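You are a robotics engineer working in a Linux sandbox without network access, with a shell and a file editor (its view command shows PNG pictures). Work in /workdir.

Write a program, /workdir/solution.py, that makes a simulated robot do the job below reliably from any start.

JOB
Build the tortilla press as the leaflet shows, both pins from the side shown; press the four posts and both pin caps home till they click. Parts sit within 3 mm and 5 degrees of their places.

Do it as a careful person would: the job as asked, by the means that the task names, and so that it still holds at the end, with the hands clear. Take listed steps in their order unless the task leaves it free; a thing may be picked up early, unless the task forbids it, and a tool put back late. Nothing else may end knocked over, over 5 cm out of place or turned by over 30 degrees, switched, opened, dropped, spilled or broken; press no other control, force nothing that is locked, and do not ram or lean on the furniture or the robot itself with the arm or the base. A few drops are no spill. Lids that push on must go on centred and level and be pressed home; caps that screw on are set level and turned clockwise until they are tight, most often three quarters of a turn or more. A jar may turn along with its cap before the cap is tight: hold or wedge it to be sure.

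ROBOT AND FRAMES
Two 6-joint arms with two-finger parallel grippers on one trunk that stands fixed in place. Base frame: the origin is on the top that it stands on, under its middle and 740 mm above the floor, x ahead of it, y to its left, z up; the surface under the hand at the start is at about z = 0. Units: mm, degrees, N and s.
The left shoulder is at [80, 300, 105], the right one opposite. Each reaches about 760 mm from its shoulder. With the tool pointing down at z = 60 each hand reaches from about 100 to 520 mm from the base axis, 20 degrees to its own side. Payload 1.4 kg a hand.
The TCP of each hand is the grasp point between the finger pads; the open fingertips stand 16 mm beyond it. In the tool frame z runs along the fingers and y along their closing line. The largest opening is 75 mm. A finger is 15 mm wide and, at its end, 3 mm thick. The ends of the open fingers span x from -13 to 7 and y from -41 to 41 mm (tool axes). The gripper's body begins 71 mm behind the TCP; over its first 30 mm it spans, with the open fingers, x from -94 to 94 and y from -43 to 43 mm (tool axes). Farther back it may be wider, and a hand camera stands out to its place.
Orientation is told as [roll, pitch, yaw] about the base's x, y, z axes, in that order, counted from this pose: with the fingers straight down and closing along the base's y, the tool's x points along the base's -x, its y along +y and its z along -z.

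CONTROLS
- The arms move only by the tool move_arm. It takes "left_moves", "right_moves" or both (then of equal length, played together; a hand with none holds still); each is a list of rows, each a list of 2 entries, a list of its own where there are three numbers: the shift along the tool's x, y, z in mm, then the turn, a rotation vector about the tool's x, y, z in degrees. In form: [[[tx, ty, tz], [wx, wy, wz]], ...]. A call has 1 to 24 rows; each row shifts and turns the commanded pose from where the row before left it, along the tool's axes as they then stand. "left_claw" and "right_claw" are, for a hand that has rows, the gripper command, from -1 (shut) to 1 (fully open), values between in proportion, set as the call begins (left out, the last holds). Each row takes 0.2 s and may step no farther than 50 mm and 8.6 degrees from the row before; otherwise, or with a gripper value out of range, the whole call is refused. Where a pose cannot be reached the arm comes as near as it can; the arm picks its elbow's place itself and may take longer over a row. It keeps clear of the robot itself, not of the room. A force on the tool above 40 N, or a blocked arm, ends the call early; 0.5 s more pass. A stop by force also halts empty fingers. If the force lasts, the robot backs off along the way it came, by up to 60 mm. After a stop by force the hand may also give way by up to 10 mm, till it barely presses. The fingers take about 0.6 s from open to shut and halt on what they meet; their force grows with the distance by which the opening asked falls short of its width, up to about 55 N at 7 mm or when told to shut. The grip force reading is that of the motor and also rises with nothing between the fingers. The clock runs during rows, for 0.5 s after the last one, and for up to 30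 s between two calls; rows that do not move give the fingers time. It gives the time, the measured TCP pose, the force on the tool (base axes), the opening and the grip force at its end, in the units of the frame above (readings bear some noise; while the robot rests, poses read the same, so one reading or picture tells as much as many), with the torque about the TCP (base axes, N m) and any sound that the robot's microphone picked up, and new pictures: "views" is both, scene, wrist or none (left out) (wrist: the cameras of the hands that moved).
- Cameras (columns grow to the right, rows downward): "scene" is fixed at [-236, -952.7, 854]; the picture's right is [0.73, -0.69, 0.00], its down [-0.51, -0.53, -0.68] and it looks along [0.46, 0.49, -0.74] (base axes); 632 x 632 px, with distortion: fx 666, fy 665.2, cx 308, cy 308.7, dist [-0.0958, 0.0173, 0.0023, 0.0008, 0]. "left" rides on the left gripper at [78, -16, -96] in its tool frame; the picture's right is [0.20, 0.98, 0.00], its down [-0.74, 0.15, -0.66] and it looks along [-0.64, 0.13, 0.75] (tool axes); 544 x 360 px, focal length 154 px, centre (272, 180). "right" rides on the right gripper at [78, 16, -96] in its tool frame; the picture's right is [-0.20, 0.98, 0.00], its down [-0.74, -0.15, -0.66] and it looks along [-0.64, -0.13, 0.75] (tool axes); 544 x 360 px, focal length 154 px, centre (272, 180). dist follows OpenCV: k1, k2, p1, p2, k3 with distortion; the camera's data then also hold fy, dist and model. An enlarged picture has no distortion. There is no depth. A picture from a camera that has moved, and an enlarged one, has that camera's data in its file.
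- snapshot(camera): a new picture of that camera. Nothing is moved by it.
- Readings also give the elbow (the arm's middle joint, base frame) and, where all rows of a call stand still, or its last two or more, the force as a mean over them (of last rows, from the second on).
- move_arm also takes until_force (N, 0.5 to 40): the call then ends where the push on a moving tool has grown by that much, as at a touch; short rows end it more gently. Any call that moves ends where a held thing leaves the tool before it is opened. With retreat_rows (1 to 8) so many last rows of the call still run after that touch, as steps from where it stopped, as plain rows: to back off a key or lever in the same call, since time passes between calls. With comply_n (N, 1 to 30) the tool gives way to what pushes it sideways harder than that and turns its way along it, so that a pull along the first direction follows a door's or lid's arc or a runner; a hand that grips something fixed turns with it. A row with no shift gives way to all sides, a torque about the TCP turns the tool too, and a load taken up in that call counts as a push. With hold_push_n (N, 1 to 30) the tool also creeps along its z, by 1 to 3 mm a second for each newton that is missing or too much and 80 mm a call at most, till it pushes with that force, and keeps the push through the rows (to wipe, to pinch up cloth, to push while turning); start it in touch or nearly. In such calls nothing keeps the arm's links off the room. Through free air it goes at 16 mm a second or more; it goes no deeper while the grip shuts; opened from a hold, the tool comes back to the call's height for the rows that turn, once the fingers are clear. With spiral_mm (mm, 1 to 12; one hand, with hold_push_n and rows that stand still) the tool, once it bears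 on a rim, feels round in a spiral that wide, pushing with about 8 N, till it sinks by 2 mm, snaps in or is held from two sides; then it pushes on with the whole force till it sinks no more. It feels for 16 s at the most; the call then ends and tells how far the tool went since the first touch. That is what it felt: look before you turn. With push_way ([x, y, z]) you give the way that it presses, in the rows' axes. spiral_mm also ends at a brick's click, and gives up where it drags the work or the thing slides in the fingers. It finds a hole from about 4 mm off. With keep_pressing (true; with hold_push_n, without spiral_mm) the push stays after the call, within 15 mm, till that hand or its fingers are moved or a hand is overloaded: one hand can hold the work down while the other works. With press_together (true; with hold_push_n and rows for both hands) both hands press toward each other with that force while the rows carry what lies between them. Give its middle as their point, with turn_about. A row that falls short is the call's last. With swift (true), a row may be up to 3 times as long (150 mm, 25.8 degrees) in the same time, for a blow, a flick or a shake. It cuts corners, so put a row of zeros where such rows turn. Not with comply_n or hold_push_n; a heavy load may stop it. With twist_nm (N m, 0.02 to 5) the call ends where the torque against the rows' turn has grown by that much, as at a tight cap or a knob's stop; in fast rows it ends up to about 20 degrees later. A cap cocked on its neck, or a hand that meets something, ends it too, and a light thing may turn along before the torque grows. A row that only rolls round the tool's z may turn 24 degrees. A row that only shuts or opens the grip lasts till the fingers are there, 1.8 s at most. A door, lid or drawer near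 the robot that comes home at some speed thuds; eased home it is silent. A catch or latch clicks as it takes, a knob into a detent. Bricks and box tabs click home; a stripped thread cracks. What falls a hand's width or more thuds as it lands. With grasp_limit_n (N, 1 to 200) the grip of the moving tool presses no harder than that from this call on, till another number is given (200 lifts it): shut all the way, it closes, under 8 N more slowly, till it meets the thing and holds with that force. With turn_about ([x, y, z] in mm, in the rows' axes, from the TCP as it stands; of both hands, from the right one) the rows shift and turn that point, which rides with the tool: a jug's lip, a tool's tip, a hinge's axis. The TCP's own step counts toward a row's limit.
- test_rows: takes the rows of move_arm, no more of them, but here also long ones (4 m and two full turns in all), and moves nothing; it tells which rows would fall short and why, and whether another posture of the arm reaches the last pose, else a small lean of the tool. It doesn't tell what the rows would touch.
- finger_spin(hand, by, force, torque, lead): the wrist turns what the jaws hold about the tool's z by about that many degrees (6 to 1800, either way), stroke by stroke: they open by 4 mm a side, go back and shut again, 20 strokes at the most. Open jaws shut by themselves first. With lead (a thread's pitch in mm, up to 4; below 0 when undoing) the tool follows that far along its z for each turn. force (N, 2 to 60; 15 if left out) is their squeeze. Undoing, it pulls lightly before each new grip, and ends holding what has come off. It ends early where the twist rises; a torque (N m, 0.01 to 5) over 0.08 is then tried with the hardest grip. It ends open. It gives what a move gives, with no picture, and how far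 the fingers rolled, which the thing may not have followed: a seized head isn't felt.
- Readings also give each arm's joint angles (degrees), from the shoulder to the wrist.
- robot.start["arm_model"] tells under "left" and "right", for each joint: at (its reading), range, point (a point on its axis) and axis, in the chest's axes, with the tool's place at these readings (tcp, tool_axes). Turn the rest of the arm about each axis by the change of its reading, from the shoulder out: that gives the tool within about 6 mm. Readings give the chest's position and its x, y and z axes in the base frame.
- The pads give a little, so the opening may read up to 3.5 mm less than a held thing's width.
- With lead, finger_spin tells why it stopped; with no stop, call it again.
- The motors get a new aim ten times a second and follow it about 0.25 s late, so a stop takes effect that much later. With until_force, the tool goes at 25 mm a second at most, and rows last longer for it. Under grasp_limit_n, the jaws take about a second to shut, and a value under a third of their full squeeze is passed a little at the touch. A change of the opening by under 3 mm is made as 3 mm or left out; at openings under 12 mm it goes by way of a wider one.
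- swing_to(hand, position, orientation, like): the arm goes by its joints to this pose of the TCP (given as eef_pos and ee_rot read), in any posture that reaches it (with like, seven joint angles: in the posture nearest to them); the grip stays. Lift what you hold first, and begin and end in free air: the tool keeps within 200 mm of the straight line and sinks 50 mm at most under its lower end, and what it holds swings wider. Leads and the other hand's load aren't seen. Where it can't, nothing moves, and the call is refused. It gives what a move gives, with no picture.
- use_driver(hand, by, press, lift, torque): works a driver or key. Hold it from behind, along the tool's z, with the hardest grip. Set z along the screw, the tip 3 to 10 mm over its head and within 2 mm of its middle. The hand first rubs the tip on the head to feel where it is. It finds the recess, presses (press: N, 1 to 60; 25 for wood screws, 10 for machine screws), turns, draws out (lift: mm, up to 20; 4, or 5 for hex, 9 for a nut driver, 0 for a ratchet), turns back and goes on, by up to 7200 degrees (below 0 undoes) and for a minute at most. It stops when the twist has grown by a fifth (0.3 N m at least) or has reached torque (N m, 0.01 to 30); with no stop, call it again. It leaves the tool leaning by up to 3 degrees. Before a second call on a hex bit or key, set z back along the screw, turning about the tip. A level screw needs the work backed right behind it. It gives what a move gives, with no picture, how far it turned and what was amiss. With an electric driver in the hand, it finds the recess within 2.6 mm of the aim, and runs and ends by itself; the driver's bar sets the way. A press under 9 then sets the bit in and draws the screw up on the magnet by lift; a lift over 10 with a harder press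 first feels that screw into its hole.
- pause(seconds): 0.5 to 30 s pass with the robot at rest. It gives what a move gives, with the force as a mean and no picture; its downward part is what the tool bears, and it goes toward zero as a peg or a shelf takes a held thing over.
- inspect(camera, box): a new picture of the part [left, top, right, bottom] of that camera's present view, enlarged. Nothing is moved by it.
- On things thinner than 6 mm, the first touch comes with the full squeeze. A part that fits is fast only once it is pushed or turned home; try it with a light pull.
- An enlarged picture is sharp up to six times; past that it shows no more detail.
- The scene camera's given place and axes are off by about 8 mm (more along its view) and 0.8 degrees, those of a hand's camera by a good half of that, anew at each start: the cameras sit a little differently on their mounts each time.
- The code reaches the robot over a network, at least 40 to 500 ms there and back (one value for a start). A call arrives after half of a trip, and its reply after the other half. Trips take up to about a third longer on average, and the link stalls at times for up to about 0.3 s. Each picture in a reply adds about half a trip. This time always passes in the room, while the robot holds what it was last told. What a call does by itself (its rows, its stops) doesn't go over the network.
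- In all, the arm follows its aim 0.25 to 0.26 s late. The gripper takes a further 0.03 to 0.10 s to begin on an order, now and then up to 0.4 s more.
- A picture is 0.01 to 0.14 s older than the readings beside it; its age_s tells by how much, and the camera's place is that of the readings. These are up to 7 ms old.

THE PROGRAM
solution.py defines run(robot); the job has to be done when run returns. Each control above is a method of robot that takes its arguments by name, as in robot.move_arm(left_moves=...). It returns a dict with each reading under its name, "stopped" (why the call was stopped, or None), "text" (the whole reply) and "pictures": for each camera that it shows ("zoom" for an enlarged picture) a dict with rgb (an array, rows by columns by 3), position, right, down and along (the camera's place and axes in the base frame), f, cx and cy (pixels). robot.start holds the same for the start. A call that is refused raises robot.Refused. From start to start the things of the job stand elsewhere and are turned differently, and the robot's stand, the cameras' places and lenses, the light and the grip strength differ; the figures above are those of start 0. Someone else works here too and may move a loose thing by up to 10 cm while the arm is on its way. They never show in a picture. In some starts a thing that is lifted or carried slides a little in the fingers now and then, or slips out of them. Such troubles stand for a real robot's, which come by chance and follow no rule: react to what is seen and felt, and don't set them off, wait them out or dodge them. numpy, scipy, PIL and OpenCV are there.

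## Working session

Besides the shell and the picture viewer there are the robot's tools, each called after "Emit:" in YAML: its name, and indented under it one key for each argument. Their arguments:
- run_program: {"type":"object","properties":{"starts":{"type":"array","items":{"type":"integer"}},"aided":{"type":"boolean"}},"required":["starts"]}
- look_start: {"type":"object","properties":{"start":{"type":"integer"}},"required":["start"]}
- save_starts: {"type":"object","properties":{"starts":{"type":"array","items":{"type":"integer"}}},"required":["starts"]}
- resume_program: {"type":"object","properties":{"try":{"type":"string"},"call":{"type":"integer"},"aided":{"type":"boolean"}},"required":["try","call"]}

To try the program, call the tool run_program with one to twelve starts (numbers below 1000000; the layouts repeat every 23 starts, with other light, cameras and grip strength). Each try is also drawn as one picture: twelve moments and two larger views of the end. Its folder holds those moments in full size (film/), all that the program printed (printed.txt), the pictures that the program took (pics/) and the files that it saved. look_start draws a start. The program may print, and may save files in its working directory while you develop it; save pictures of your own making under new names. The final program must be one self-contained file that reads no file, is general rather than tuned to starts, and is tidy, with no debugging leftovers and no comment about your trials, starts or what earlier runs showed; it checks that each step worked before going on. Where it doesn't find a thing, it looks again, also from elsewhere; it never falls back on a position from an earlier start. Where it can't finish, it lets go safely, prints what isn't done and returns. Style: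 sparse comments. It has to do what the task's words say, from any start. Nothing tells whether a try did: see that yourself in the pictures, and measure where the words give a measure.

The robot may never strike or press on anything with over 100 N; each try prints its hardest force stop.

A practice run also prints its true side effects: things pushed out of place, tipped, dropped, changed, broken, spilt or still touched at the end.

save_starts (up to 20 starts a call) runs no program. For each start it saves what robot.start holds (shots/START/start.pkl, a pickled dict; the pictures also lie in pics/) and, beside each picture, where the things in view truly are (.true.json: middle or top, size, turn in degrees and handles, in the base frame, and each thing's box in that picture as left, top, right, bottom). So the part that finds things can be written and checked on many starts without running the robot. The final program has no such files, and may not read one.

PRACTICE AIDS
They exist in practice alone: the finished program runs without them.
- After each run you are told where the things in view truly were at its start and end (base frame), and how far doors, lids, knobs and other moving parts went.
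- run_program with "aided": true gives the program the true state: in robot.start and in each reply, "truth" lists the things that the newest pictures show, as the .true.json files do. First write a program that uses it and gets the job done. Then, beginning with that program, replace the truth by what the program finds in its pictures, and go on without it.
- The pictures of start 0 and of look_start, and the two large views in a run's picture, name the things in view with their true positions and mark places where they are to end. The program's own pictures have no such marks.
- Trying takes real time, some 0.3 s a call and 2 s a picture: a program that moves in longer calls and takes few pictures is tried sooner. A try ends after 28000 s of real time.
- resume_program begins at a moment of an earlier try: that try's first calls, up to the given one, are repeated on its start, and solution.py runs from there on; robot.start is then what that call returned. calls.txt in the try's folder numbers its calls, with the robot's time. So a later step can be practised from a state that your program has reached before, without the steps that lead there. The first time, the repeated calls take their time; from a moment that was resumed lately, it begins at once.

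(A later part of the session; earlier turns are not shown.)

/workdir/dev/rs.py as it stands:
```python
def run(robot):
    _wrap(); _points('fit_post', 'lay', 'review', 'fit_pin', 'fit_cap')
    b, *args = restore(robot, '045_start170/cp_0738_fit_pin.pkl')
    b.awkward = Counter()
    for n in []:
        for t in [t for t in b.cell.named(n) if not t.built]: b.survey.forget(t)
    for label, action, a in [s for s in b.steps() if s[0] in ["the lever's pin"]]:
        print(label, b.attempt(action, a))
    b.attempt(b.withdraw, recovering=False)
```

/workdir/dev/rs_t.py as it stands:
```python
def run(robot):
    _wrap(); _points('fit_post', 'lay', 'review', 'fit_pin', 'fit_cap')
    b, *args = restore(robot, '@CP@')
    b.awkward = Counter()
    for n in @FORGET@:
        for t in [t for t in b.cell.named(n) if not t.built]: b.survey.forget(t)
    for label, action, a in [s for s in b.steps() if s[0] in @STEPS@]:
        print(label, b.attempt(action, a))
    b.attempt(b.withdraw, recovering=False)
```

```bash
cd /workdir; cat src/g_find.py
```

```text
POSTS = {"short post": (24, 60, HINGE_X), "tall post": (32, 84, FULCRUM_X)}
Bar = namedtuple("Bar", "seat x z hold hover clear pitch")
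BARS = {"lid": Bar(shift(0, 0, DECK), HINGE_X, 57, (4.5, 32, (-10, 0, 10)), (18, 0, 70), 26, 0),
        "lever": Bar(shift(0, 0, DECK + 42), FULCRUM_X, 81, (15, 14, (-12, 0, 12)), (0, 0, 52), 9, 4)}
SMALL = (*POSTS, "pin", "cap")
PARTS = ("base", "lid", "lever", *SMALL)
HALF_TURN = pose(rot(180 * Z))
UPRIGHT = (np.eye(3),)
ON_ANY_FACE = (rot(90 * X), rot(90 * Y), np.eye(3), rot(180 * X))

# A spot is a dark place that tells a part's ends apart: its point, two lighter points beside it, and its normal.
Kind = namedtuple("Kind", "shape count colour fill enough rests flip spots contrast",
                  defaults=(0.75, 0.8, UPRIGHT, None, (), 0.2))


def holes(x, y, z):
    return [np.array([(x, side * y, z), (x + 7.2, side * y, z), (x - 7.2, side * y, z), side * Y]) for side in (-1, 1)]


def post_kind(name, colour):
    width, height, _ = POSTS[name]
    return Kind(post_shape(width, height), 2, colour, rests=ON_ANY_FACE, flip=about(height / 2 * Z, 180 * Y),
                spots=holes(0, 8, height - 15))


KINDS = {
    "base": Kind(base_shape(), 1, "wood", flip=HALF_TURN),
    "lid": Kind(lid_shape(), 1, "wood", flip=HALF_TURN),
    "rack": Kind(rack_shape(), 1, "wood"),
    "board": Kind(board_shape(), 1, "wood", flip=HALF_TURN, contrast=0.65,
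                  spots=[np.array([(x, y, z), (-27, 10, 8), (24, 5, 8), Z]) for x, y, z in CAP_PLACES]),
    "crate": Kind(crate_shape(), 1, "wood"),
    "leaflet": Kind(leaflet_shape(), 1, "paper", 0.5),
    "lever": Kind(lever_shape(), 1, "red", enough=0.74, rests=(np.eye(3), rot(90 * X), rot(-90 * X)),
                  flip=about(10.5 * X, 180 * Z),
                  spots=[np.array([(125, 0, 27), (80, 0, 24), (65, 0, 24), Z]), *holes(FULCRUM_X, 15, 12),
                         *(np.array([(125, 0, 39), (85, 0, 39), (70, 0, 39), side * Y]) for side in (-1, 1))]),
    "tall post": post_kind("tall post", "red"),
    "jar": Kind(jar_shape(), 2, "red", 0.3, 0.5),
    "short post": post_kind("short post", "brown"),
    "pin": Kind(pin_shape(), 2, "brass", 0.5, 0.66, (rot(-PIN_SLOPE * X),)),
    "cap": Kind(cap_shape(), 2, "black", rests=(np.eye(3), rot(90 * X), rot(-90 * X)), flip=HALF_TURN,
                spots=holes(0, 9, 0)[:1]),
}
Sighting = namedtuple("Sighting", "score seen oriented flat thing")


def core_of(name):
    """Points that show a thing's own colour from every side."""
    if name == "jar":
        return 18 * Z + 18 * spokes(Z, 10)
    if name == "leaflet":
        return np.array([(-99 + 155 * s, y, 265 * s) for s in (0.05, 0.33, 0.62, 0.9) for y in (-190, -95, 0, 95, 190)])
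    solid = KINDS[name].shape.solids[0]
    return np.vstack([solid.centre, solid.centre + 0.62 * (solid.corners[::len(solid.corners) // 8] - solid.centre)])


def floors(things, P):
    """The height of the top that a small part would lie on at each point."""
    out = np.zeros(len(P))
    for thing in things:
        if KINDS[thing.name].colour == "wood":
            solid = thing.shape.solids[0]
            top = apply(thing.T, solid.corners)[:, 2].max()
            within = solid.distance(apply(inv(thing.T), P * (1, 1, 0) + (top - 4) * Z)) < 0
            out[within] = np.maximum(out[within], round(top, 1))
    return out


class Finder:
    """Finds things in one view by their colour and their edges."""

    def __init__(self, cell, view):
        self.cell, self.view, self.depth_doubt = cell, view, 4.0
        self.tones = np.log(cv2.GaussianBlur(view.rgb.astype(np.float32), (0, 0), 1.0) + 12)
        r, g, b = np.moveaxis(self.tones, 2, 0)
        hues = np.dstack([r - g, g - b, g])
        uv = view.project(table_grid(10))
        table = self.at(hues, uv[view.inside(uv) & ~self.at(self.cover(0), uv)])
        table = table[(np.abs(table[:, :2] - 0.04) < 0.14).all(1) & (table[:, 2] > 4)]
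        red, yellow, light = np.moveaxis(hues - (np.median(table, 0) if len(table) > 30 else (0.04, 0.05, 5)), 2, 0)
        grey = (np.abs(red) < 0.15) & (np.abs(yellow) < 0.12)
        self.colours = {
            "wood": (yellow > 0.11) & (yellow < 0.7) & (red < 0.75 * yellow + 0.1),
            "red": (red > 0.25) & (red > 0.9 * yellow),
            "brown": (red > 0.11) & (red < 0.55) & (red > yellow) & (light < 0),
            "brass": (yellow > 0.42) & (red < 0.65 * yellow),
            "black": grey & (light < -0.5),
            "grey": grey,
            "paper": (red < 0.2) & (yellow < 0.25) & (light > -0.45),
        }

    def at(self, image, uv):
        uv = np.clip(np.rint(uv), 0, self.view.size - 1).astype(int)
        return image[uv[..., 1], uv[..., 0]]

    def cover(self, level, colour=None):
        """The pixels that are taken by the robot and by known things that rise above a level or have that colour."""
        view, mask = self.view, np.zeros(self.view.size[::-1], np.uint8)
        for thing, _ in view.screens:
            alike = thing.name in KINDS and KINDS[thing.name].colour == colour
            for solid in thing.shape.solids:
                P = apply(thing.T, solid.corners)
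                C = apply(inv(view.T), P)
                if (alike or P[:, 2].max() > level + 3) and (C[:, 2] > 15).sum() > 2:
                    hull = cv2.convexHull(np.int32(view.pixels(C[C[:, 2] > 15]).clip(-9000, 9000)))
                    cv2.fillConvexPoly(mask, hull, 1)
        return mask > 0

    def guesses(self, name, shape, fell=None):
        """The likeliest poses among all places, turns and ways to rest; near where it fell a part may lean."""
        kind, view, core = KINDS[name], self.view, core_of(name)
        rests, keep = kind.rests, 7
        size = np.ptp(shape.corners(), axis=0).max()
        step, found = np.clip(size / 24, 2.5, 10), []
        yaws = {"jar": [0], "leaflet": range(-27, 28, 3)}.get(name, np.arange(0, 360, np.clip(900 / size, 4, 15)))
        grid = table_grid(step)
        grid = grid[view.inside(view.project(grid), -view.f * size / 600) & (apply(inv(view.T), grid)[:, 2] > 60)]
        grid[:, 2] = floors(self.cell.things, grid) if name in SMALL else 0
        if fell is not None:
            leaning = [rot(angle * axis) @ R for R in rests[:2] for axis in (X, Y) for angle in (-38, -18, 18, 38)]
            rests, keep = [*rests, *leaning], 4
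            grid = grid[np.linalg.norm(grid[:, :2] - fell[:2], axis=1) < 190] * (1, 1, 0) + 12 * Z
        for level in np.unique(grid[:, 2]):
            # 1: the right colour, 0: hidden, -1: another colour
            cover, own = self.cover(level if fell is None else DECK + PLATE, kind.colour), self.colours[kind.colour]
            cover[[0, -1]] = cover[:, [0, -1]] = True
            fitting = np.where(cover, 0, np.where(own, 1, -1)).astype(np.int8)
            ground = cover | ~own & (self.colours["grey"] | self.colours["wood"] & (level > 0))
            for R in rests:
                rest = pose(R, -(R @ core.mean(0)) * (1, 1, 0) - (shape.corners() @ R[2]).min() * Z)
                halo = spokes(Z, 12) * (np.ptp(apply(rest, shape.corners()), axis=0) * 0.7 + 14)
                P = grid[grid[:, 2] == level]
                if size < 100:
                    P = P[self.at(fitting, view.project(P + apply(rest, core.mean(0)))) > 0]
                for yaw in yaws:
                    T = flat(0, 0, yaw) @ rest
                    votes = self.at(fitting, view.project(P[:, None] + apply(T, core)))
                    places = P[((votes > 0).mean(1) > 0.29) & ((votes < 0).mean(1) <= 1 - kind.fill)]
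                    if size < 100:
                        around = view.project(places[:, None] + apply(flat(0, 0, yaw), halo))
                        places = places[self.at(ground, around).mean(1) > 0.6]
                    found += self.rate(shape, T, places, step)
        out, k = [], np.ptp(shape.corners(), axis=0).argmax()

        def alike(T, U):
            cos = T[:3, k] @ U[:3, k]
            parallel = abs(cos) if name in SMALL else min(cos, T[:3, 2] @ U[:3, 2])
            return np.linalg.norm(apply(T - U, core.mean(0))) < size / 3 and parallel > 0.9

        for _, T in sorted(found, key=lambda f: -f[0]):
            if len(out) < keep and not any(alike(T, U) for U in out):
                out.append(T)
        return out

    def rate(self, shape, T, places, step):
        view, out = self.view, []
        tiles = np.floor(places[:, :2] / (0.3 * view.T[2, 3] + 60)) @ (1, 100)
        for tile in np.unique(tiles):
            poses = np.tile(T, ((tiles == tile).sum(), 1, 1))
            poses[:, :3, 3] += places[tiles == tile]
            middle = poses[len(poses) // 2]
            edges = shape.outline(apply(inv(middle), view.T[:3, 3]))
            scale = view.f / np.linalg.norm(middle[:3, 3] - view.T[:3, 3])
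            score = view.agreement([a[::1 + len(a) // 70] for a in edges], poses, max(2.0, 0.6 * step * scale))
            out += [(score[k], poses[k]) for k in np.argsort(-score)[:4]]
        return out

    def judge(self, thing):
        """How well the picture bears a thing out, what share of it can be seen, and how dark its spots are."""
        view, kind = self.view, KINDS[thing.name]
        samples = view.samples(thing, 3.0)
        whole = len(view.samples(thing, 3.0, True)[0])
        if len(samples[0]) < 12:
            return 0.0, 0.0, 0.0
        share = edge_rows(view, thing, samples, 0.9)[2] @ samples[2] / samples[2].sum()
        core = apply(thing.T, core_of(thing.name))
        fill = self.at(self.colours[kind.colour], view.project(core))[view.shows(core, thing)]
        if thing.name == "pin":
            shaft = apply(thing.T, np.outer(range(15, 80, 5), Y))
            wooden = self.at(self.colours["wood"], view.project(shaft))[view.shows(shaft, thing)]
            share *= 1 - 0.5 * wooden.sum() / max(len(wooden), 1)
        darks = []
        for spot in kind.spots:
            P, normal = apply(thing.T, spot[:3]), thing.T[:3, :3] @ spot[3]
            if view.shows(P, thing).all() and normal @ unit(view.T[:3, 3] - P[0]) > 0.3:
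                tones = self.at(self.tones[..., 0], view.project(P))
                darks.append(np.clip((tones[1:].min() - tones[0] - kind.contrast) / 0.2, -1, 1))
        dark = np.mean(darks or [0])
        score = share * min(1, 0.3 + fill.sum() / max(len(fill), 1) / kind.fill) + 0.1 * dark
        return score, len(samples[0]) / whole, dark

    def refine(self, thing, slack, lean=0.0):
        size, ray = np.ptp(thing.corners(), axis=0).max(), unit(thing.middle() - self.view.T[:3, 3])
        tilt = lean + 0.06 * self.depth_doubt + 0.3
        root = np.diag([slack, slack, 0.3 + lean * size / 200, tilt, tilt, min(8, 120 * slack / size)])
        root[:3, 2] += self.depth_doubt * ray
        spread = (shift(*thing.middle()), root)
        tie = Tie(None, thing, *spread)
        thing.T = search([self.view], thing, [spread], 1800 if lean else 480)
        fit([(self.view, thing)], [thing], [tie], 3 + size / 100)
        return self.judge(thing)

    def denies(self, thing):
        """Whether the place of a known thing is in plain sight and the thing is not there."""
        T = thing.T
        score, seen, _ = self.refine(thing, 3)
        thing.T = T
        return seen > 0.7 and score < KINDS[thing.name].enough - 0.3

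    def sight(self, name, shape, T, lean=0.0, before=None):
        """Refines a guess, also end for end unless the pose before tells; with lean it need not lie flat."""
        kind = KINDS[name]
        thing = Part(name, shape, T @ kind.flip if before is not None and T[:3, 0] @ before[:3, 0] < 0 else T)
        slack = np.clip(np.ptp(shape.corners(), axis=0).max() / 30, 2, 7) * (1 + lean / 10)
        first = (*self.refine(thing, slack, lean), thing)
        if kind.flip is None or before is not None or first[0] < 0.4:
            return Sighting(*first[:2], True, not lean, thing)
        twin = Part(name, shape, thing.T @ kind.flip)
        worse, (score, seen, dark, thing) = sorted([first, (*self.refine(twin, 1.5), twin)], key=lambda r: r[0])
        told = not kind.spots or dark > -0.1 and dark - worse[2] > 0.7 and (dark > 0 or name == "cap")
        return Sighting(score, seen, told and score - worse[0] > 0.06, not lean, thing)

    def land(self, thing):
        """Fits a thing that may lean, and moves it along the line of sight till it rests on what is known."""
        for lean in (9, 0):
            ray = unit(thing.middle() - self.view.T[:3, 3])
            thing.T = shift(*-50 * ray) @ thing.T
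            thing.T = shift(*self.cell.drop(thing, ray) * ray) @ thing.T
            if lean:
                self.refine(thing, 4, lean)
        return thing.T

    def sightings(self, part, shape):
        name, enough = part.name, KINDS[part.name].enough
        holders = self.cell.named("base" if name in BARS else "board")
        places = [shift(*p) for p in {"pin": PIN_PLACES, "cap": CAP_PLACES}.get(name, ())]
        before = part.T if name in ("base", "board") else None
        guesses = self.guesses(name, shape) if holders or not places else []
        out = [self.sight(name, shape, T, 0, before) for T in guesses]
        if name in PARTS[1:]:
            fallen = [] if part.T is None else [shift(0, 0, -depth) @ part.T for depth in {0, self.cell.drop(part)}]
            doubtful = [s.thing.T for s in sorted(out, key=lambda s: -s.score)
                        if s.score > 0.4 and s.seen > 0.6 and (fallen or s.score < enough)][:2]
            if fallen and name in (*POSTS, "pin"):
                doubtful = [self.land(Part(name, shape, T))
                            for T in doubtful + self.guesses(name, shape, part.middle())]
            for T in doubtful + fallen:
                s = self.sight(name, shape, T, 9)
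                if -7 < s.thing.corners()[:, 2].min() < 75:
                    out.append(s._replace(score=s.score - 0.04))
        if before is not None:
            s = self.sight(name, shape, before, 0, before)
            out.append(s._replace(score=s.score + (0.25 if name == "base" else 0.05)))
        for holder in holders:
            for place in [BARS[name].seat] if name in BARS and part.T is not None else places:
                thing = Part(name, shape, holder.T @ place, holder)
                score, seen, _ = self.refine(thing, 2.5 if name in BARS else 0.8)
                out.append(Sighting(score + (0.1 if name in BARS else 0.27), seen, True, False, thing))
        return sorted(out, key=lambda s: -s.score)


class Survey:
    """Looks for missing things, first with the scene camera, then with the hands' cameras where it has not seen."""
    STEP = 20

    def __init__(self, cell):
        self.cell, self.grid = cell, table_grid(self.STEP)
        self.missing = [Part(name, kind.shape) for name, kind in KINDS.items() for _ in range(kind.count)]
        self.unseen, self.hints, self.spent = np.ones(len(self.grid)), [], {}
        self.riders, self.trained, self.aligned, self.mislaid = [], [], False, set()

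    def forget(self, thing):
        if thing in self.cell.things:
            self.cell.things.remove(thing)
            (self.riders if thing.built else self.missing).append(thing)
            self.mislaid.add(thing.name)
            for other in [t for t in self.cell.things if t.parent is thing]:
                self.forget(other)

    def whole(self, part):
        """A missing part's shape with all that is built onto it."""
        shape = part.shape
        for rider in self.riders:
            shape = shape.joined(rider.shape, inv(part.T) @ rider.T) if rider.parent is part else shape
        return shape

    def clashes(self, thing):
        """Whether it would take up room that something else has."""
        solid = thing.shape.solids[0]
        inner = apply(thing.T, np.vstack([solid.centre, solid.centre + 0.6 * (solid.corners - solid.centre)]))
        inner[:, 2] += max(0, -thing.corners()[:, 2].min())
        return self.cell.gaps(inner, np.zeros(len(inner))).min() < -1.5

    def reach(self, P):
        return np.min([np.linalg.norm(P - arm.chain.foot, axis=-1) for arm in self.cell.arms], 0)

    def take(self, finder, part, found, lies_flat):
        cell, view = self.cell, finder.view
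        self.missing.remove(part)
        if part.T is None:
            part.T = found.T
        cell.things += [t for t in self.riders if t.parent is part]
        self.riders = [t for t in self.riders if t.parent is not part]
        cell.carry(part, found.T)
        level = floors(cell.things, part.middle()[None])[0] if part.name in SMALL else 0
        below = [t for t in cell.things if level and floors([t], part.middle()[None])[0] == level]
        part.parent, part.floor = found.parent or next(iter(below), None), level if lies_flat else None
        loose = [1.5, 1.5, 0.3, 0.3, 0.3, 0.8] if found.parent else [5, 5, 4, 4, 4, 4]
        part.doubt = np.array([5, 5, 0.3, 0.5, 0.5, 2.5] if lies_flat else loose)
        part.level()
        cell.things.append(part)
        view.screens.append((part, 0.7))
        if part.name == "base":
            cell.keep_in_sight(apply(part.T, [(x, y, 50) for x in range(-130, 131, 20) for y in range(-100, 101, 25)]))
        if view.carrier is cell.scene and not self.aligned and KINDS[part.name].colour == "wood":
            self.align(view)
            finder.depth_doubt = max(4.0, finder.depth_doubt / 2)

    def align(self, view):
        """Corrects the scene camera's height and tilt, so that what it has found lies flat on the table."""
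        things, scene = self.cell.things, self.cell.scene
        ties = [Tie(None, t, shift(*t.middle()), (30, 30, 0.1, 0.03, 0.03, 5)) for t in things]
        ties.append(Tie(None, Thing(T=camera_pose(self.cell.picture("scene"))), scene.T, (7, 7, 12, 0.7, 0.7, 0.7)))
        ties[-1].b = scene
        for width in (14.0, 3.0):
            fit([(view, t) for t in things], things + [scene], ties, width)

    def plain(self, s, view):
        """Whether enough of a thing was seen; a small one that leans has to be seen whole and from near by."""
        if s.thing.name in SMALL and not s.flat and not s.thing.parent:
            return s.seen > 0.8 and s.score > KINDS[s.thing.name].enough + 0.05 and view.carrier is not self.cell.scene
        return s.seen > (0.65 if s.thing.name == "leaflet" else 0.5)

    def examine(self, view, names=KINDS, doubting=False):
        finder, cell = Finder(self.cell, view), self.cell
        if view.carrier is cell.scene and not self.aligned:
            finder.depth_doubt = 20.0
        for thing in [t for t in cell.things if doubting and not t.built and t.name != "base"]:
            if thing in cell.things and finder.denies(thing):
                log('  gone', thing.name, thing.middle().round())
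                self.forget(thing)
        view.screens = cell.screens(next((arm for arm in cell.arms if arm.hand is view.carrier), None))
        # The wooden things are much alike, so the best sightings among them are taken first.
        for name, extra in [(n, 0.1) for n in names if KINDS[n].colour == "wood"] + [(n, 0) for n in names]:
            wanted = [t for t in self.missing if t.name == name]
            for s in finder.sightings(wanted[-1], self.whole(wanted[-1])) if wanted else ():
                if wanted and s.seen > 0.15 and s.score > KINDS[name].enough - 0.15 and not self.clashes(s.thing):
                    log('  sight', name, '%.2f %.2f %d' % s[:3], s.thing.middle().round())
                    if s.score > KINDS[name].enough + extra and s.oriented and self.plain(s, view):
                        self.take(finder, wanted.pop(), s.thing, s.flat)
                    elif self.reach(s.thing.middle()) < 680:
                        self.hints.append((s.score * min(1, 0.5 + s.seen) + 0.3 * (name == "leaflet"), s.thing))
        self.aligned = self.aligned or bool(cell.things)
        P = self.grid + np.outer(floors(cell.things, self.grid) + 10, Z)
        sharp = view.f / np.linalg.norm(P - view.T[:3, 3], axis=1) > 0.7
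        self.unseen[sharp & view.shows(P)] *= 0.1

    def look_from(self, arm, target):
        cell = self.cell
        plain = cell.view(arm, cell.picture(arm.side))
        shown = {t: len(plain.samples(t)[0]) for t in cell.things if KINDS[t.name].colour == "wood" and not t.built}
        anchors = sorted([t for t in shown if shown[t] > 25], key=shown.get, reverse=True)
        for anchor in anchors[:1] + [t for t in anchors[1:] if np.linalg.norm(t.middle() - target) < 200]:
            try:
                cell.observe(arm, [anchor], anchor.corners())
            except Lost:
                self.forget(anchor)
        self.examine(cell.mosaic(arm, target + 185 * spokes(Z, 12), 1.4))
        if not cell.named("leaflet"):
            self.examine(cell.view(arm, cell.robot.snapshot(camera=arm.side)["pictures"][arm.side]), ["leaflet"])

    def next_target(self, needed, thorough):
        """Where to look next, from how far and in which directions; None if there is no need to."""
        cell, names = self.cell, [t.name for t in self.missing]
        urgent = [t for t in self.missing if t.name in needed]
        if not urgent and not (thorough and self.missing):
            return None
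        self.hints = [(w, t) for w, t in self.hints if t.name in names and (t in urgent or not self.clashes(t))]
        self.hints.sort(key=lambda h: h[0])
        while self.hints and self.hints[-1][0] > 0.6:
            thing = self.hints[-1][1]
            self.hints = [(w, t) for w, t in self.hints if np.linalg.norm(t.middle() - thing.middle()) > 60]
            visits = self.spent[tuple(thing.middle() // 70)] = self.spent.get(tuple(thing.middle() // 70), 0) + 1
            if visits <= 2 and thing.name == "leaflet":
                return thing.middle(), 420, [unit(thing.T[:3, 0] - 0.8 * Z)]
            if visits <= 2 + 2 * (thing.name in needed):
                side = rot(50 * (visits // 3) * Z) @ thing.T[:3, 1] * (1, 1, 0) * (-1) ** visits
                return thing.middle(), 230 if thing.name == "cap" else 330, [unit(side * (thing.name in SMALL) - Z)]
        clues = [t for t in urgent if t.T is not None] or [t for t in cell.things if t.name in PARTS]
        near = np.linalg.norm(self.grid[:, None] - ([t.middle() for t in clues] or [300 * X]), axis=2).min(1)
        reachable = (self.reach(self.grid) < 620) & (self.grid[:, 0] > 0)
        interest = self.unseen * (np.exp(-(near / 170) ** 2) + 0.15 * bool(urgent)) * reachable
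        rows = len(np.unique(self.grid[:, 1]))
        interest = cv2.GaussianBlur(interest.reshape(rows, -1), (0, 0), 70 / self.STEP).ravel()
        return (self.grid[interest.argmax()], 340, [-Z]) if urgent or interest.max() > 0.25 else None

    def run(self, needed=(), thorough=False):
        """Looks for what is needed and for what has been mislaid; if thorough, for all that may stand in the way."""
        cell, grid = self.cell, table_grid(60)
        self.unseen, self.spent, self.hints = np.ones(len(self.grid)), {}, []
        self.examine(cell.mosaic(None, np.vstack([grid, grid + 270 * Z]), 1.5), doubting=True)
        needed = {*needed, *self.mislaid}
        self.hints += [(0.62, t) for t in self.missing if t.name in needed and t.T is not None]
        for _ in range(14):
            fresh = [arm for arm in cell.arms if arm not in self.trained and cell.named("base")][:1]
            if fresh:
                choice = cell.named("base")[0].middle(), 330, [-Z]
            else:
                choice = self.next_target(needed | self.mislaid, thorough)
            if choice is None:
                break
            self.trained += fresh
            arm = cell.overlook(*choice, fresh)
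            log('survey', [t.name for t in self.missing], choice[0].round(), arm and arm.side)
            if arm:
                self.look_from(arm, choice[0])
                cell.park(arm)
            self.unseen[np.linalg.norm(self.grid - choice[0], axis=1) < 90] *= 0.3
        self.mislaid.clear()
```

```bash
cd /workdir; cat dev/q10.py; python3 dev/q10.py 2>&1 | tail -30; sed -n 371,377p runs/056_start196/log.txt | cut -c1-400; grep -n "POST_Y\b.*=" src/c_shapes.py; grep -n -A14 "def pin_shape\|def cap_shape\|def jar_shape" src/c_shapes.py
```

```text
import re,glob,numpy as np,collections
C=collections.Counter(); P=collections.Counter(); odd=[]
for f in sorted(glob.glob('runs/0[3-9]*_start*/log.txt')):
    if int(f[5:8])<39: continue
    L=open(f).read().splitlines(); seqs=[]
    for i,l in enumerate(L):
        m=re.match(r'\[(\d+)\]   press (\d+) ',l)
        if m:
            two=l.count('array([')>=4
            prev=' '.join(L[i-2:i] if two else L[i-1:i])
            if m[2]=='2': seqs.append([])
            seqs[-1].append((int(m[1]),int(m[2]),two,'heard' in prev,re.search(r'stopped in row[^;]*|out of reach[^;\']*',prev),l))
    for s in seqs:
        c,F,two,heard,stop,l=s[-1]
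        (C if two else P)[F if heard else -F]+=1
        if not heard or stop: odd.append((f[5:18],c,F,'cap' if two else 'post',heard,stop and stop[0][:110]))
print('cap',sorted(C.items())); print('post',sorted(P.items()))
for o in odd: print(o)
cap [(-38, 1), (14, 5), (18, 22), (22, 20), (26, 22), (30, 18), (34, 11), (38, 3)]
post [(2, 1), (6, 10), (10, 33), (14, 55), (18, 65), (22, 41), (26, 13), (30, 5)]
('045_start160/', 697, 30, 'cap', True, 'stopped in row 5 (right hand): the arm was blocked (hand on something outside)')
('056_start196/', 389, 38, 'cap', False, 'stopped in row 4 (right hand): the arm was blocked (hand on something outside)')
[389]    mv l 4 t 528.7 [432.8, -280.7, 71.0] F [1.9, -2.0, -0.4] gap 16.8  stopped in row 4 (right hand): the arm was blocked (hand on something outside); the commanded pose is now the measured one ['stops so far: 1', 'stopped in row 4 (right hand): the arm was blocked (hand on something outside); the commanded pose is now the measured one']
[389]    mv r 4 t 528.7 [439.3, -383.5, 57.5] F [-0.9, 0.1, 0.6] gap 0.0  stopped in row 4 (right hand): the arm was blocked (hand on something outside); the commanded pose is now the measured one ['stops so far: 1', 'stopped in row 4 (right hand): the arm was blocked (hand on something outside); the commanded pose is now the measured one']
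[389]   press 38 (array([-1.3, -0.3, -0. , -0.6,  1.1,  0.1]), array([ 1.9, -2. , -0.4])) (array([-1.5, -1.7,  2.5,  0.6, -0.1, -2. ]), array([-0.9,  0.1,  0.6]))
[390]    mv l 2 t 529.8 [434.5, -281.0, 69.8] F [3.0, -3.6, 0.2] gap 16.8   ['stops so far: 1']
[390]    mv r 2 t 529.8 [437.0, -380.7, 58.9] F [2.0, -1.1, -1.3] gap 0.0   ['stops so far: 1']
[391]    mv l 6 t 531.7 [431.6, -268.1, 70.7] F [6.3, -8.7, -1.7] gap 16.8   ['stops so far: 1']
[392]    mv l 8 t 533.9 [430.0, -266.8, 69.6] F [-5.3, 9.2, 0.0] gap 16.8   ['stops so far: 1']
120:DECK, SOCKET_DEPTH, POST_Y = 26.8, 14.8, 23.7
163:def pin_shape():
164-    s = Shape().rod(-8 * Y, 7.6 * Y, 8.9).rod(7.6 * Y, 79 * Y, 4).rod(79 * Y, 84 * Y, 4, 1.5)
165-    return s.ring(-8 * Y, -Y, 8.8, True).ring(7.6 * Y, Y, 8.8, True).ring(84 * Y, Y, 1.5, True)
166-
167-
168:def cap_shape():
169-    s, radial = Shape().rod(-9 * Y, 7.6 * Y, 8.85).rod(7.6 * Y, 9 * Y, 8.85, 7.45), spokes(Y, 80)
170-    s.add(7.6 * Y + 8.85 * radial, np.cross(Y, radial), (radial + Y) / 2 ** 0.5, radial, 0.7)
171-    return s.ring(-9 * Y, -Y, 8.85, True).ring(9 * Y, Y, 7.45, True).ring(-9 * Y, -Y, 5.35, weight=0.5)
172-
173-
174-def rack_shape():
175-    s = Shape().box((-65, -55, 0), (65, 55, 20))
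176-    for side in (-1, 1):
177-        s.patch(35, 30 * side, 20, 33.8, 17.8).patch(-35, 30 * side, 20, 25.8, 17.8)
178-    return s
179-
180-
181-def board_shape():
182-    s = Shape().box((-85, -62, 0), (85, 62, 8))
--
195:def jar_shape():
196-    s = Shape().rod(8 * Z, 64 * Z, 27).solid(beam(0 * Z, 8 * Z, 24)).rod(72 * Z, 81 * Z, 26)
197-    return s.ring(81 * Z, Z, 25.5, True).ring(72 * Z, Z, 26).ring(6 * Z, Z, 26.5)
198-
199-
200-def leaflet_shape():
201-    C = np.array([(-99, -210, 1), (-99, 210, 1), (56, 210, 265), (56, -210, 265)], float)
202-    s, front = Shape(), unit((-264, 0, 155))
203-    for i in range(4):
204-        s.line(C[i - 1], C[i], front, front)
205-    return s.solid(np.vstack([C, C * (1, 1, 0)]))
206-
207-
208-def beam(a, b, radius):
209-    radial = radius * spokes(unit(np.subtract(b, a)), 8)
```

```bash
cd /workdir; cat dev/b.sh dev/rs.sh; ls dev | tr '\n' ' '; cat dev/u21_t.py 2>/dev/null | head -60; cat dev/hooks.py 2>/dev/null | head -150
```

```text
#!/bin/sh
cd /workdir; cat src/*.py dev/hooks.py dev/$1.py > solution.py; python3 -m py_compile solution.py; rm -rf __pycache__
#!/bin/sh
# rs.sh CP FORGET STEPS
cd /workdir; python3 - "$1" "$2" "$3" <<'P'
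import sys
s = open('dev/rs_t.py').read().replace('@CP@', sys.argv[1]).replace('@FORGET@', repr([v for v in sys.argv[2].split(',') if v])).replace('@STEPS@', repr(sys.argv[3].split(',')))
open('dev/rs.py', 'w').write(s)
P
sh dev/b.sh rs
all0.jpg all1.jpg b.sh c.py cal1.py cal2.py cal3.py cal_-10.pkl col.py data.py dims.py f1.py f2.py f3.py f4.py f4.sh f5.py f6.py f7.py f8.py f9.py fake.py final_048.py fk.sh full.py hooks.py lay2.py leaf.jpg lf.py lg.sh m1.py m2.py m3.py m4.py m5.py m6.py m7.py mk.py o.jpg o2.jpg off.py ov.py p1.py p2.py p3.py p4.py p5.py p6.py pk.py pl.py probe_base.py ps.py pv.py q1.py q10.py q2.py q3.py q4.py q5.py q6.py q7.py q8.py q9.py r101.py r127.py r24.py r24b.py r45.py r45b.py rp.py rs.py rs.sh rs_t.py rv.py s1.py s2.py sm.py src_029 src_030 src_039 src_047 src_050 src_056 st.py sub.py t1.pkl t1.py t2.py t3.py t4.py t5.pkl t5.py t6.py t7.py tm.py u1.py u10.py u11.py u12.py u13.py u2.py u20.py u21.py u21_t.py u3.py u4.py u5.py u6.py u7.py u8.py u9.py w1.py w2.py wrap.py z11.jpg z20.jpg def run(robot):
    _wrap()
    b, name = restore(robot, '@CP@')
    base, pin, x = b.base, b.find("pin"), BARS[name].x
    seat = shift(x, -POST_Y - 15.6, BARS[name].z)
    goal = b.axle_station(shift(0, -16) @ seat, -1, 70, alone=True)
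    step = b.fetch(pin, pin_grasps(), b.round_stations, goal, 38)
    arm, plain = step.arm, b.spin_of(step, seat)
    look, kept = b.look_at_pin, []
    def look2(*a):
        v = look(*a); kept.append(v); del kept[1:]; return v
    b.look_at_pin = look2
    eye = b.aim_pin(arm, tip_up(plain, LEAD))
    play = Cell.IN_HAND * (1, 1, 1, 1, 0.45, 1)
    for bias, up, side in ((1.6, -2, 0), (-3, 0, 0), (1.6, 1.5, 1.5), (0, 0, -2), (0, -1, -2), (0, -1, 2), (1.6, -2.5, 0), (-2, -1, 0), (1.6, 0, 3), (1.6, 0, -3), (1.6, 3, 0), (1.6, -2, 0)):
        seat = shift(side, 0, up) @ tip_up(plain, np.degrees(bias / 84))
        for tries in range(10):
            arm.arrive(base.T @ shift(0, -81) @ seat @ inv(arm.grip), -12 * base.T[:3, 1])
            b.look_at_pin(arm, seat, eye, play, kept[0])
            if all(np.hypot(*b.miss(pin, seat, y * Y)[::2]) < most + 0.15 * tries for y, most in ((84, 1.2), (0, 1.8))): break
        print('aims', tries + 1, end=' ')
        tip, was, n = b.miss(pin, plain, 84 * Y), base.T, STATE['obs']
        ok = b.slide_pin(arm, plain, eye, 16)
        print(f'bias {bias} {up} {side} tip {tip[0]:.1f} {tip[2]:.1f} ok {ok} strokes {STATE["obs"] - n} drag {apart(was @ plain, base.T @ plain)[0]:.1f}', end=' '); log('CYCLE', bias, up, side)
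        was, n = base.T, STATE['obs']
        ok = b.slide_pin(arm, plain, eye, 92)
        print('| back', ok, STATE["obs"] - n, f'{apart(was @ plain, base.T @ plain)[0]:.1f}'); log('BACK')
        if not ok: break


import pickle, time, os, traceback, sys
np.set_printoptions(precision=2, suppress=True, linewidth=200)
LOG = open('log.txt', 'w')
STATE = dict(calls=0, obs=0, t0=time.time(), pics=[])
DUMP = True
cv2.setNumThreads(1)


def log(*a):
    print(f"[{STATE['calls']}]", *a, file=LOG, flush=True)


def _draw(view, things):
    im = np.ascontiguousarray(view.rgb).copy()
    for t in things:
        s = view.samples(t, 5)
        if len(s[0]) < 1: continue
        tr = edge_rows(view, t, s, 0.8)[2]
        for u, w in zip(view.project(apply(t.T, s[0])), tr):
            cv2.circle(im, tuple(int(v) for v in u * 16), 14, (0, 255, 0) if w > .5 else (255, 0, 255), -1, cv2.LINE_AA, 4)
    return im


class Spy:
    def __init__(s, robot):
        s._r = robot; s.start = robot.start; s.Refused = robot.Refused

    def __getattr__(s, n):
        if n.startswith('_'): raise AttributeError(n)
        f = getattr(s._r, n)

        def g(**k):
            STATE['calls'] += 1
            r = f(**k)
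            if n == 'move_arm':
                extra = [l for l in r['text'].split('\n') if not l.startswith(('left_', 'right_', 'chest', 't:', 'left joints', 'right joints'))]
                for h in ('left', 'right'):
                    if h + '_moves' in k:
                        log('   mv', h[0], len(k[h + '_moves']), 't', r['t'], r[h + '_eef_pos'], 'F', r[h + '_force'], 'gap', r[h + '_finger_gap'],
                            {a: np.round(b, 2).tolist() for a, b in k.items() if 'moves' not in a} or '', r['stopped'] or '', extra or '')
            if n == 'test_rows' and ('meet' in r['text'] or 'no clear' in r['text'] or len(k) > 1): log('   test', *[(a[0], len(b)) for a, b in k.items()], r['text'][-150:])
            if n == 'inspect': STATE['pics'] = STATE['pics'][-3:] + [{a: b for a, b in r['pictures']['zoom'].items() if a != 'rgb'}]
            if r.get('truth'): STATE['truth'] = r['truth']
            return r
        return g

    def __getstate__(s): return {}


def _wrap():
    observe, match, zoom, solve, fingers = Cell.observe, Cell.match, Cell.zoom, Planner.solve, Cell.find_fingers
    os.makedirs('obs', exist_ok=True)
    seen = []

    def zoom2(self, *a, **k):
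        v = zoom(self, *a, **k); seen.append(v); return v

    def match2(self, *a, **k):
        r = match(self, *a, **k); STATE['m'].append(f'{r.merit:.2f} {r.agreed:.2f} {r.seen:.2f} {r.worst.name}'); return r

    def observe2(self, arm, resting, focus, margin=10, witness=None, play=Cell.IN_HAND):
        seen.clear(); STATE['m'] = []; STATE['obs'] += 1
        things = resting + [arm.held] * bool(arm.held)
        was = [inv(arm.hand.T) @ t.T for t in things]
        if DUMP:
            with open(f"obs/{STATE['calls'] + 1:04d}.pkl", 'wb') as f: _P(f).dump((self, arm, resting, focus, margin, witness and witness.carrier))
        try:
            return observe(self, arm, resting, focus, margin, witness, play)
        finally:
            log('obs', arm.side[0] + 'w' * bool(witness), STATE['m'], *[f"{t.name}: {twist(inv(w) @ inv(arm.hand.T) @ t.T).round(1)}" for t, w in zip(things, was)])
            for i, v in enumerate(seen + [witness] * bool(witness)):
                cv2.imwrite(f"obs/o{STATE['calls']:04d}_{i}.jpg", _draw(v, things)[:, :, ::-1], [1, 88])
            if DUMP:
                with open(f"obs/{STATE['calls']:04d}.pics", 'wb') as f: pickle.dump(STATE['pics'][-2:], f)

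    def solve2(self):
        t = time.time(); steps = solve(self)
        log('plan', self.part.name, f'{self.total:.1f} {time.time() - t:.1f}s', *[describe(s) for s in steps])
        return steps

    def fingers2(self, arm):
        m = arm.mount; r = fingers(self, arm); log('fingers', arm.side, r, twist(inv(m) @ arm.mount)); return r

    examine, recover = Survey.examine, Builder.recover

    def examine2(self, view, *a, **k):
        t = time.time(); before = list(self.cell.things)
        with open(f"obs/v{STATE['calls']:04d}.pkl", 'wb') as f: _P(f).dump((self, view.carrier, view.mount, dict(f=view.f, cx=view.centre[0] + .5, cy=view.centre[1] + .5)))
        cv2.imwrite(f"obs/v{STATE['calls']:04d}.png", view.rgb[:, :, ::-1])
        import fcntl
        with open('/tmp/off_lock%d' % (os.getpid() % 2 if view.size[0] > 1000 else os.getpid()), 'w') as lock:
            fcntl.flock(lock, fcntl.LOCK_EX); examine(self, view, *a, **k); view.distances = None
        log('examined', view.rgb.shape[:2], f'{time.time() - t:.0f}s', [(t.name, *t.middle().round()[:2].astype(int).tolist()) for t in self.cell.things if t not in before])
        cv2.imwrite(f"obs/o{STATE['calls']:04d}_s.jpg", _draw(view, self.cell.things)[:, :, ::-1], [1, 88])

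    def recover2(self, trouble):
        log('TROUBLE', trouble, [f'{fr.name}:{fr.lineno}' for fr in traceback.extract_tb(trouble.__traceback__)])
        recover(self, trouble)

    Survey.examine, Builder.recover = examine2, recover2
    Cell.observe, Cell.match, Cell.zoom, Planner.solve, Cell.find_fingers = observe2, match2, zoom2, solve2, fingers2


def describe(s):
    a, b = s.source[1] @ s.grasp.T, s.target[1] @ s.grasp.T
    return f"| {s.arm.side[0]} w{s.grasp.width}/{s.grasp.opening} tilt {tilt_of(a) * np.sign(a[2, 0] + 1e-6):.0f}>{tilt_of(b) * np.sign(b[2, 0] + 1e-6):.0f} to {b[:3, 3].round()}"


NAMES = {'press base': 'base', 'press lid': 'lid', 'press lever': 'lever', 'hinge pin': 'pin', 'pin cap': 'cap', 'pin board': 'board', 'post rack': 'rack', 'gift crate': 'crate', 'cactus jelly jar': 'jar', 'tortilla press leaflet': 'leaflet'}


def true_parts(truth):
    out = []
    for t in truth:
        n, (x, y, z), yaw = NAMES.get(t['name'], t['name']), t['centre'], t['yaw']
        if n not in KINDS: continue
        if n in POSTS:
            w, h, _ = POSTS[n]
            T = flat(x, y, yaw + 270, 8) @ pose(rot(X * 90)) @ shift(0, 0, -h / 2) if t['tilt'] > 45 else flat(x, y, yaw + 90, z - h / 2)
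        else:
            T = {'pin': flat(x, y, yaw, z) @ shift(0, -38), 'cap': flat(x, y, yaw + 180, z)}.get(n, flat(x, y, yaw + 90) @ shift({'lid': -13, 'lever': -10.5}.get(n, 0)))
        out.append(Part(n, KINDS[n].shape, T))
        if n not in ROUND: out[-1].floor = 0
    return out


def from_truth(cell, truth):
    cell.things += true_parts(truth)
    if not cell.named('board'):
        p = cell.named('cap')[0]
        cell.things.append(Part('board', KINDS['board'].shape, p.T @ shift(*-np.array(CAP_PLACES[0])))); cell.things[-1].floor = 0
    for p in cell.named('pin') + cell.named('cap'): p.parent = cell.named('board')[0]




class _P(pickle.Pickler):
    def persistent_id(s, o):
        if isinstance(o, type) and globals().get(o.__name__) is o and o.__module__ == __name__: return o.__name__
        if isinstance(o, Shape) and hasattr(o, 'key'): return o.key
        if isinstance(o, Shape) and any(o is k.shape for k in KINDS.values()): return ('_kind', ([n for n, k in KINDS.items() if k.shape is o][0],))
        if isinstance(o, np.ndarray) and o.ndim == 3 and o.dtype == np.uint8: return ('_blank', o.shape)
        if isinstance(o, Spy) or isinstance(o, View) or callable(o) and getattr(o, '__name__', '') in ('<lambda>', 'price'): return 'None'


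class _U(pickle.Unpickler):
    def persistent_load(s, n): return globals().get(n) if isinstance(n, str) else globals()[n[0]](*n[1])
```

```bash
cd /workdir; sed -n 150,200p dev/hooks.py; cat dev/rs_t.py; cat dev/full.py; cat dev/sub.py; cat src/h_plan.py
```

```text
def _kind(n): return KINDS[n].shape


def _blank(*shape): return np.zeros(shape, np.uint8)


def _keyed(n, f):
    def g(*a):
        s = f(*a); s.key = (n, a); return s
    return g


for _n in [n for n in list(globals()) if n.endswith('_shape') and n != 'finger_shape']: globals()[_n] = _keyed(_n, globals()[_n])


def checkpoint(name, obj):
    log('checkpoint', name)
    with open(f'cp_{STATE["calls"]:04d}_{name}.pkl', 'wb') as f: _P(f).dump(obj)


def restore(robot, path):
    import glob
    path = sorted(glob.glob('/workdir/runs/' + path))[-1]
    obj = _U(open(path, 'rb')).load()
    STATE['calls'] = int(os.path.basename(path)[3:7])
    obj[0].cell.robot = Spy(robot)
    for t in obj[0].cell.things: t.name = NAMES.get(t.name, t.name)
    return obj


def _points(*names):
    def wrapped(n, f):
        def g(self, *a):
            checkpoint(n, (self, *a))
            return f(self, *a)
        return g
    for n in names: setattr(Builder, n, wrapped(n, getattr(Builder, n)))


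def dev_scene(cell, base):
    v = cell.zoom(None, base.corners(), 40)
    T = search([v], base, [(shift(*base.middle()), [15, 15, 8, .6, .6, 1.])], 3000)
    cell.scene.T = base.T @ inv(T) @ cell.scene.T
    log('scene', fit([(v, base)], [cell.scene], [Tie(None, cell.scene, shift(*base.middle()), [10, 10, 10, .8, .8, .8])]))
def run(robot):
    _wrap(); _points('fit_post', 'lay', 'review', 'fit_pin', 'fit_cap')
    b, *args = restore(robot, '@CP@')
    b.awkward = Counter()
    for n in @FORGET@:
        for t in [t for t in b.cell.named(n) if not t.built]: b.survey.forget(t)
    for label, action, a in [s for s in b.steps() if s[0] in @STEPS@]:
        print(label, b.attempt(action, a))
    b.attempt(b.withdraw, recovering=False)
_run = run
def run(robot):
    _wrap(); _points('fit_post', 'lay', 'review', 'fit_pin', 'fit_cap')
    try: _run(Spy(robot))
    except Exception: traceback.print_exc(file=sys.stdout); traceback.print_exc(file=LOG)
    log('END', f"{time.time() - STATE['t0']:.0f}s", f'cpu {time.process_time():.0f}s', 'MB', __import__('resource').getrusage(0).ru_maxrss // 1024)
import re
def sub(f,a,b):
    f=f if f[0]=='/' else '/workdir/'+f
    s=open(f).read(); assert s.count(a)==1,(f,a,s.count(a)); open(f,'w').write(s.replace(a,b))
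def rep(f,first,n,new):
    """replace n lines starting with the one that contains first"""
    f='/workdir/src/'+f; L=open(f).read().splitlines(True); k=[i for i,l in enumerate(L) if first in l]
    assert len(k)==1,(f,first,k); k=k[0]; ind=re.match(' *',L[k])[0]
    L[k:k+n]=[(ind+l if l else '')+'\n' for l in new.strip('\n').split('\n')]; open(f,'w').write(''.join(L))


Grasp = namedtuple("Grasp", "T width opening cost")
Transfer = namedtuple("Transfer", "arm grasp source target")


def grasp(point, closing, approach, width, cost=0.0, spare=13):
    """The tool's pose on a part, with the pads' middle at the point."""
    y, z = unit(closing), unit(approach)
    pads = pose(np.column_stack([np.cross(y, z), y, z]), point)
    return Grasp(pads @ inv(Cell.PAD), width, min(width + spare, 75), cost)


def post_grasps(width, height):
    out = []
    for flip in (-1, 1):
        for closing, face, across, depth in ((X, Y, width, 8), (Y, X, 16, width / 2)):
            for angle in np.arange(-180, 180, 7.5):
                back = np.cos(np.radians(angle)) * Z + np.sin(np.radians(angle)) * face
                aside = face * np.clip(2 * back @ face, -1, 1) * max(11.3 - depth, 0)
                out.append(grasp(aside + (height - 11) * Z, flip * closing, -back, across, 0.3 * (across == 16)))
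                if 35 < abs(angle) < 145:
                    out.append(grasp(aside + height / 2 * Z, flip * closing, -back, across))
                if abs(abs(angle) - 90) < 20 or abs(angle) > 130:
                    out += [grasp(aside + z * Z, flip * closing, -back, across, 1.5, 7) for z in (9, height - 8)]
        if height < 66:
            out += [grasp(3.3 * side * Y + height / 2 * Z, flip * Z, -side * Y + lean * X, height, 1.0, 11)
                    for side in (-1, 1) for lean in (-0.3, 0, 0.3)]
    return out


def bar_grasps(middle, z, offsets):
    return [grasp((middle + dx, 0, z), flip * Y, rot(Y * tilt) @ -Z, 30, (dx / 25) ** 2, 16)
            for flip in (-1, 1) for tilt in range(-45, 46, 5) for dx in offsets]


def side_grasps(up):
    """For the lever when one of its sides is up."""
    return [grasp((15 + dx, 8 * up, 12), flip * Z, rot(Z * tilt) @ Y * -up, 24, (dx / 25) ** 2, 9)
            for flip in (-1, 1) for tilt in range(-40, 41, 10) for dx in (-24, 0, 24)]


def fitting(shape, grasps):
    """The grasps in which the open gripper keeps off the part itself."""
    def clear(g):
        balls = gripper_balls(int(g.opening), 0)
        return min((s.distance(apply(g.T, balls[:, :3])) - balls[:, 3]).min() for s in shape.solids) > 4

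    return [g for g in grasps if clear(g)]


def pin_grasps():
    out = [grasp((0, -2.5, 2.2), flip * X, rot(X * tilt) @ -Z, 18, spare=11)
           for flip in (-1, 1) for tilt in range(-55, 56, 5)]
    return out + [grasp((0, y, z), flip * X, rot(X * tilt) @ -Z, 8, 4 + y / 20, 12)
                  for y, z in ((26, 2.0), (40, 2.4), (54, 2.8)) for flip in (-1, 1) for tilt in (-20, 0, 20)]


def cap_grasps():
    out = []
    for flip in (-1, 1):
        out += [grasp((0, 3, 2.2), flip * X, rot(X * tilt) @ -Z, 18, spare=11) for tilt in range(-55, 56, 5)]
        out += [grasp((0, 4.5, 3.5), flip * X, rot(X * tilt) @ -Z, 18, 0.5, 11) for tilt in range(-65, -39, 5)]
        out += [grasp((0, -4.5, 3.5), flip * X, rot(X * tilt) @ -Z, 18, 0.5, 11) for tilt in range(40, 66, 5)]
        out += [grasp(5.6 * Z, flip * Y, rot(Y * tilt) @ -Z, 18, abs(tilt) / 40, 11) for tilt in (-20, 0, 20)]
    return out


def head_pushes():
    """Poses in which the shut fingers bear on a pin's head with a broad face rather than with their sharp tips."""
    def bearing(yaw, lean, touch, height=0.0, cost=0.0):
        face = pose(rot(X * lean) @ rot(Z * yaw) @ DOWN, (0, -8, height))
        return Grasp(face @ shift(*np.negative(touch)), 0, 0, cost)

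    out = [bearing(90, 42, (-15.4, 0, 6))]
    for yaw, side in ((0, 1), (180, -1)):
        out += [bearing(yaw, 10, (-3, 4.8 * side, 4)), bearing(yaw, -3, (-3, 6.1 * side, -4), 8.9, 2.0)]
    return out


def spun(T, angles):
    """Poses of a round part that differ only by a turn about its axis."""
    y = T[:3, 1]
    x = unit(np.cross(y, Z)) if abs(y[2]) < 0.9 else T[:3, 0]
    return [pose(np.column_stack([x, y, np.cross(x, y)]), T[:3, 3]) @ pose(rot(Y * a)) for a in angles]


class Station:
    """Equivalent poses of a part, the way in and the push beyond (room offsets), and a price on tool poses."""

    def __init__(self, poses, ways=((0, 0, 40),), push=(0, 0, 0), cost=0.0, price=None, on=None):
        self.poses, self.ways, self.push, self.cost, self.price, self.on = np.array(poses), ways, push, cost, price, on
        self.opening, self.force, self.helper = 75, None, []

    def postures(self, arm, tool):
        """The joint angles of an arm that pushes here: as they are, and as they are asked for."""
        return [arm.loaded(tool, self.poses[0, :3, 3], share * self.force) for share in (0, 1)]


def tilt_of(tools):
    return np.degrees(np.arccos(np.clip(-tools[..., 2, 2], -1, 1)))


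def tilt_price(scale):
    return lambda arm, tools: (tilt_of(tools) / scale) ** 2


class Planner:
    """Finds the cheapest series of up to four pick-and-place transfers; clearances are checked as needed."""
    EXTREMES = np.array([(78, 0, -96, 18), (-92, 30, -45, 0), (-92, -30, -45, 0), (-44, 0, -180, 40)], float)
    TRANSFER = 7.0

    def __init__(self, cell, part, grasps, stations, failed=()):
        self.cell, self.part, self.grasps, self.stations, self.failed = cell, part, grasps, stations, failed
        self.frames = np.array([g.T for g in grasps])
        self.costs = [np.hstack([self.posture_costs(arm, s) for arm in cell.arms]) for s in stations]
        self.checked = set()

    def posture_costs(self, arm, station):
        tools = station.poses[:, None] @ self.frames
        cost = (tilt_of(tools) / 45) ** 2 + station.cost
        for way in [station.push, *station.ways]:
            q = arm.rough_joints(shift(*way) @ tools)
            slack = arm.chain.slack(q)
            extra = (np.maximum(13 - slack, 0) / 6) ** 2 + (np.maximum(75 - q[..., 2], 0) / 30) ** 2
            cost = cost + np.where(slack < 2, np.inf, extra) / (1 + len(station.ways))
        for T in [T for culprit, T in self.failed if culprit is arm]:
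            near = np.linalg.norm(tools[..., :3, 3] - T[:3, 3], axis=-1) < 30
            cost = cost + 2.5 * (near & ((tools[..., :3, :3] * T[:3, :3]).sum((-1, -2)) > 2.96))
        low = (tools[..., 2, :3] @ self.EXTREMES[:, :3].T + tools[..., 2, 3:] - self.EXTREMES[:, 3]).min(-1)
        cost = cost + (station.price(arm, tools) if station.price else 0)
        return np.where((low < 6) | (tilt_of(tools) > 68), np.inf, cost)

    def check(self, s, k):
        """Adds the cost of tight clearance to a choice; true if that had been done already."""
        v = self.costs[s][:, k].argmin()
        if (s, v, k) in self.checked:
            return True
        self.checked.add((s, v, k))
        station, arm, g = self.stations[s], self.cell.arms[k // len(self.grasps)], self.grasps[k % len(self.grasps)]
        tool = station.poses[v] @ g.T
        opening = min(g.opening, station.opening)
        states = [(w, opening) for w in (0 * Z, *station.ways, np.array(station.ways[0]) / 2)] + [(0 * Z, g.width)]
        room = np.min([self.cell.room(arm, shift(*w) @ tool, gap, [self.part]) for w, gap in states], 0)
        other, own = self.cell.other(arm), arm.balls(tool, opening, arm.rough_joints(tool))
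        company = [other.balls(other.true_pose(q, other.errors), 40, q)
                   for q in (self.cell.rests[other], *station.helper[:1])]
        tips, rest = room[:24].min(), min(room[24:].min(), *(self.cell.spacing(own, balls) / 24 for balls in company))
        cost = 6 * max(1.0 - tips, 0) ** 2 + 4 * max(1.5 - rest, 0) ** 2 + 20 * (min(tips, rest) < 0.5)
        if station.force is not None:
            cost += self.strain(arm, station.postures(arm, tool)[1], station.helper[1:])
        cramped = min(np.linalg.norm(tool[:2, 3] - solid.centre[:2]) for solid in self.cell.stand.shape.solids) < 220
        self.costs[s][v, k] += cost if min(tips, rest) > 0.1 and (not cramped or arm.can_hold(tool)) else np.inf
        return False

    def strain(self, arm, q, helper):
        """The price of a push: the joint angles asked for have to lie in their ranges and clear of the helper."""
        def body(arm, q):
            centres, radii = arm.balls(arm.chain.tool(q), 10, q)
            return centres[radii > 0], radii[radii > 0]

        overlaps = [-5 - self.cell.spacing(body(arm, q), body(self.cell.other(arm), p)) for p in helper]
        beyond = np.maximum(Chain.ENDS[0] - q, q - Chain.ENDS[1]).max()
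        return (max(beyond + 3, 0) / 2) ** 2 + (max([0, *overlaps]) / 4) ** 2

    def solve(self):
        """Station 0 is where the part is and the last one where it has to go."""
        own = np.tile([g.cost + self.TRANSFER for g in self.grasps], 2)
        C = np.array([c.min(0) for c in self.costs])
        for _ in range(6000):
            at, layers = np.where(np.arange(len(C)) == 0, 0, np.inf), []
            for _ in range(4):
                taking = at[:-1, None] + C[:-1]
                putting = taking.min(0) + own + C
                at = putting.min(1)
                layers.append((at[-1], taking, putting))
            depth = int(np.argmin([layer[0] for layer in layers]))
            self.total = layers[depth][0]
            if not np.isfinite(self.total):
                break
            steps, target = [], len(C) - 1
            for _, taking, putting in layers[depth::-1]:
                k = putting[target].argmin()
                steps.insert(0, (taking[:, k].argmin(), k, target))
                target = steps[0][0]
            touched = [(s, k) for a, k, b in steps for s in (a, b)]
            if all([self.check(s, k) for s, k in touched]):
                n = len(self.grasps)
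                return [Transfer(self.cell.arms[k // n], self.grasps[k % n], self.chosen(a, k), self.chosen(b, k))
                        for a, k, b in steps]
            for s, k in touched:
                C[s, k] = self.costs[s][:, k].min()
        raise Trouble(f"no hand can bring the {self.part.name} to its place")

    def chosen(self, s, k):
        return self.stations[s], self.stations[s].poses[self.costs[s][:, k].argmin()]
```

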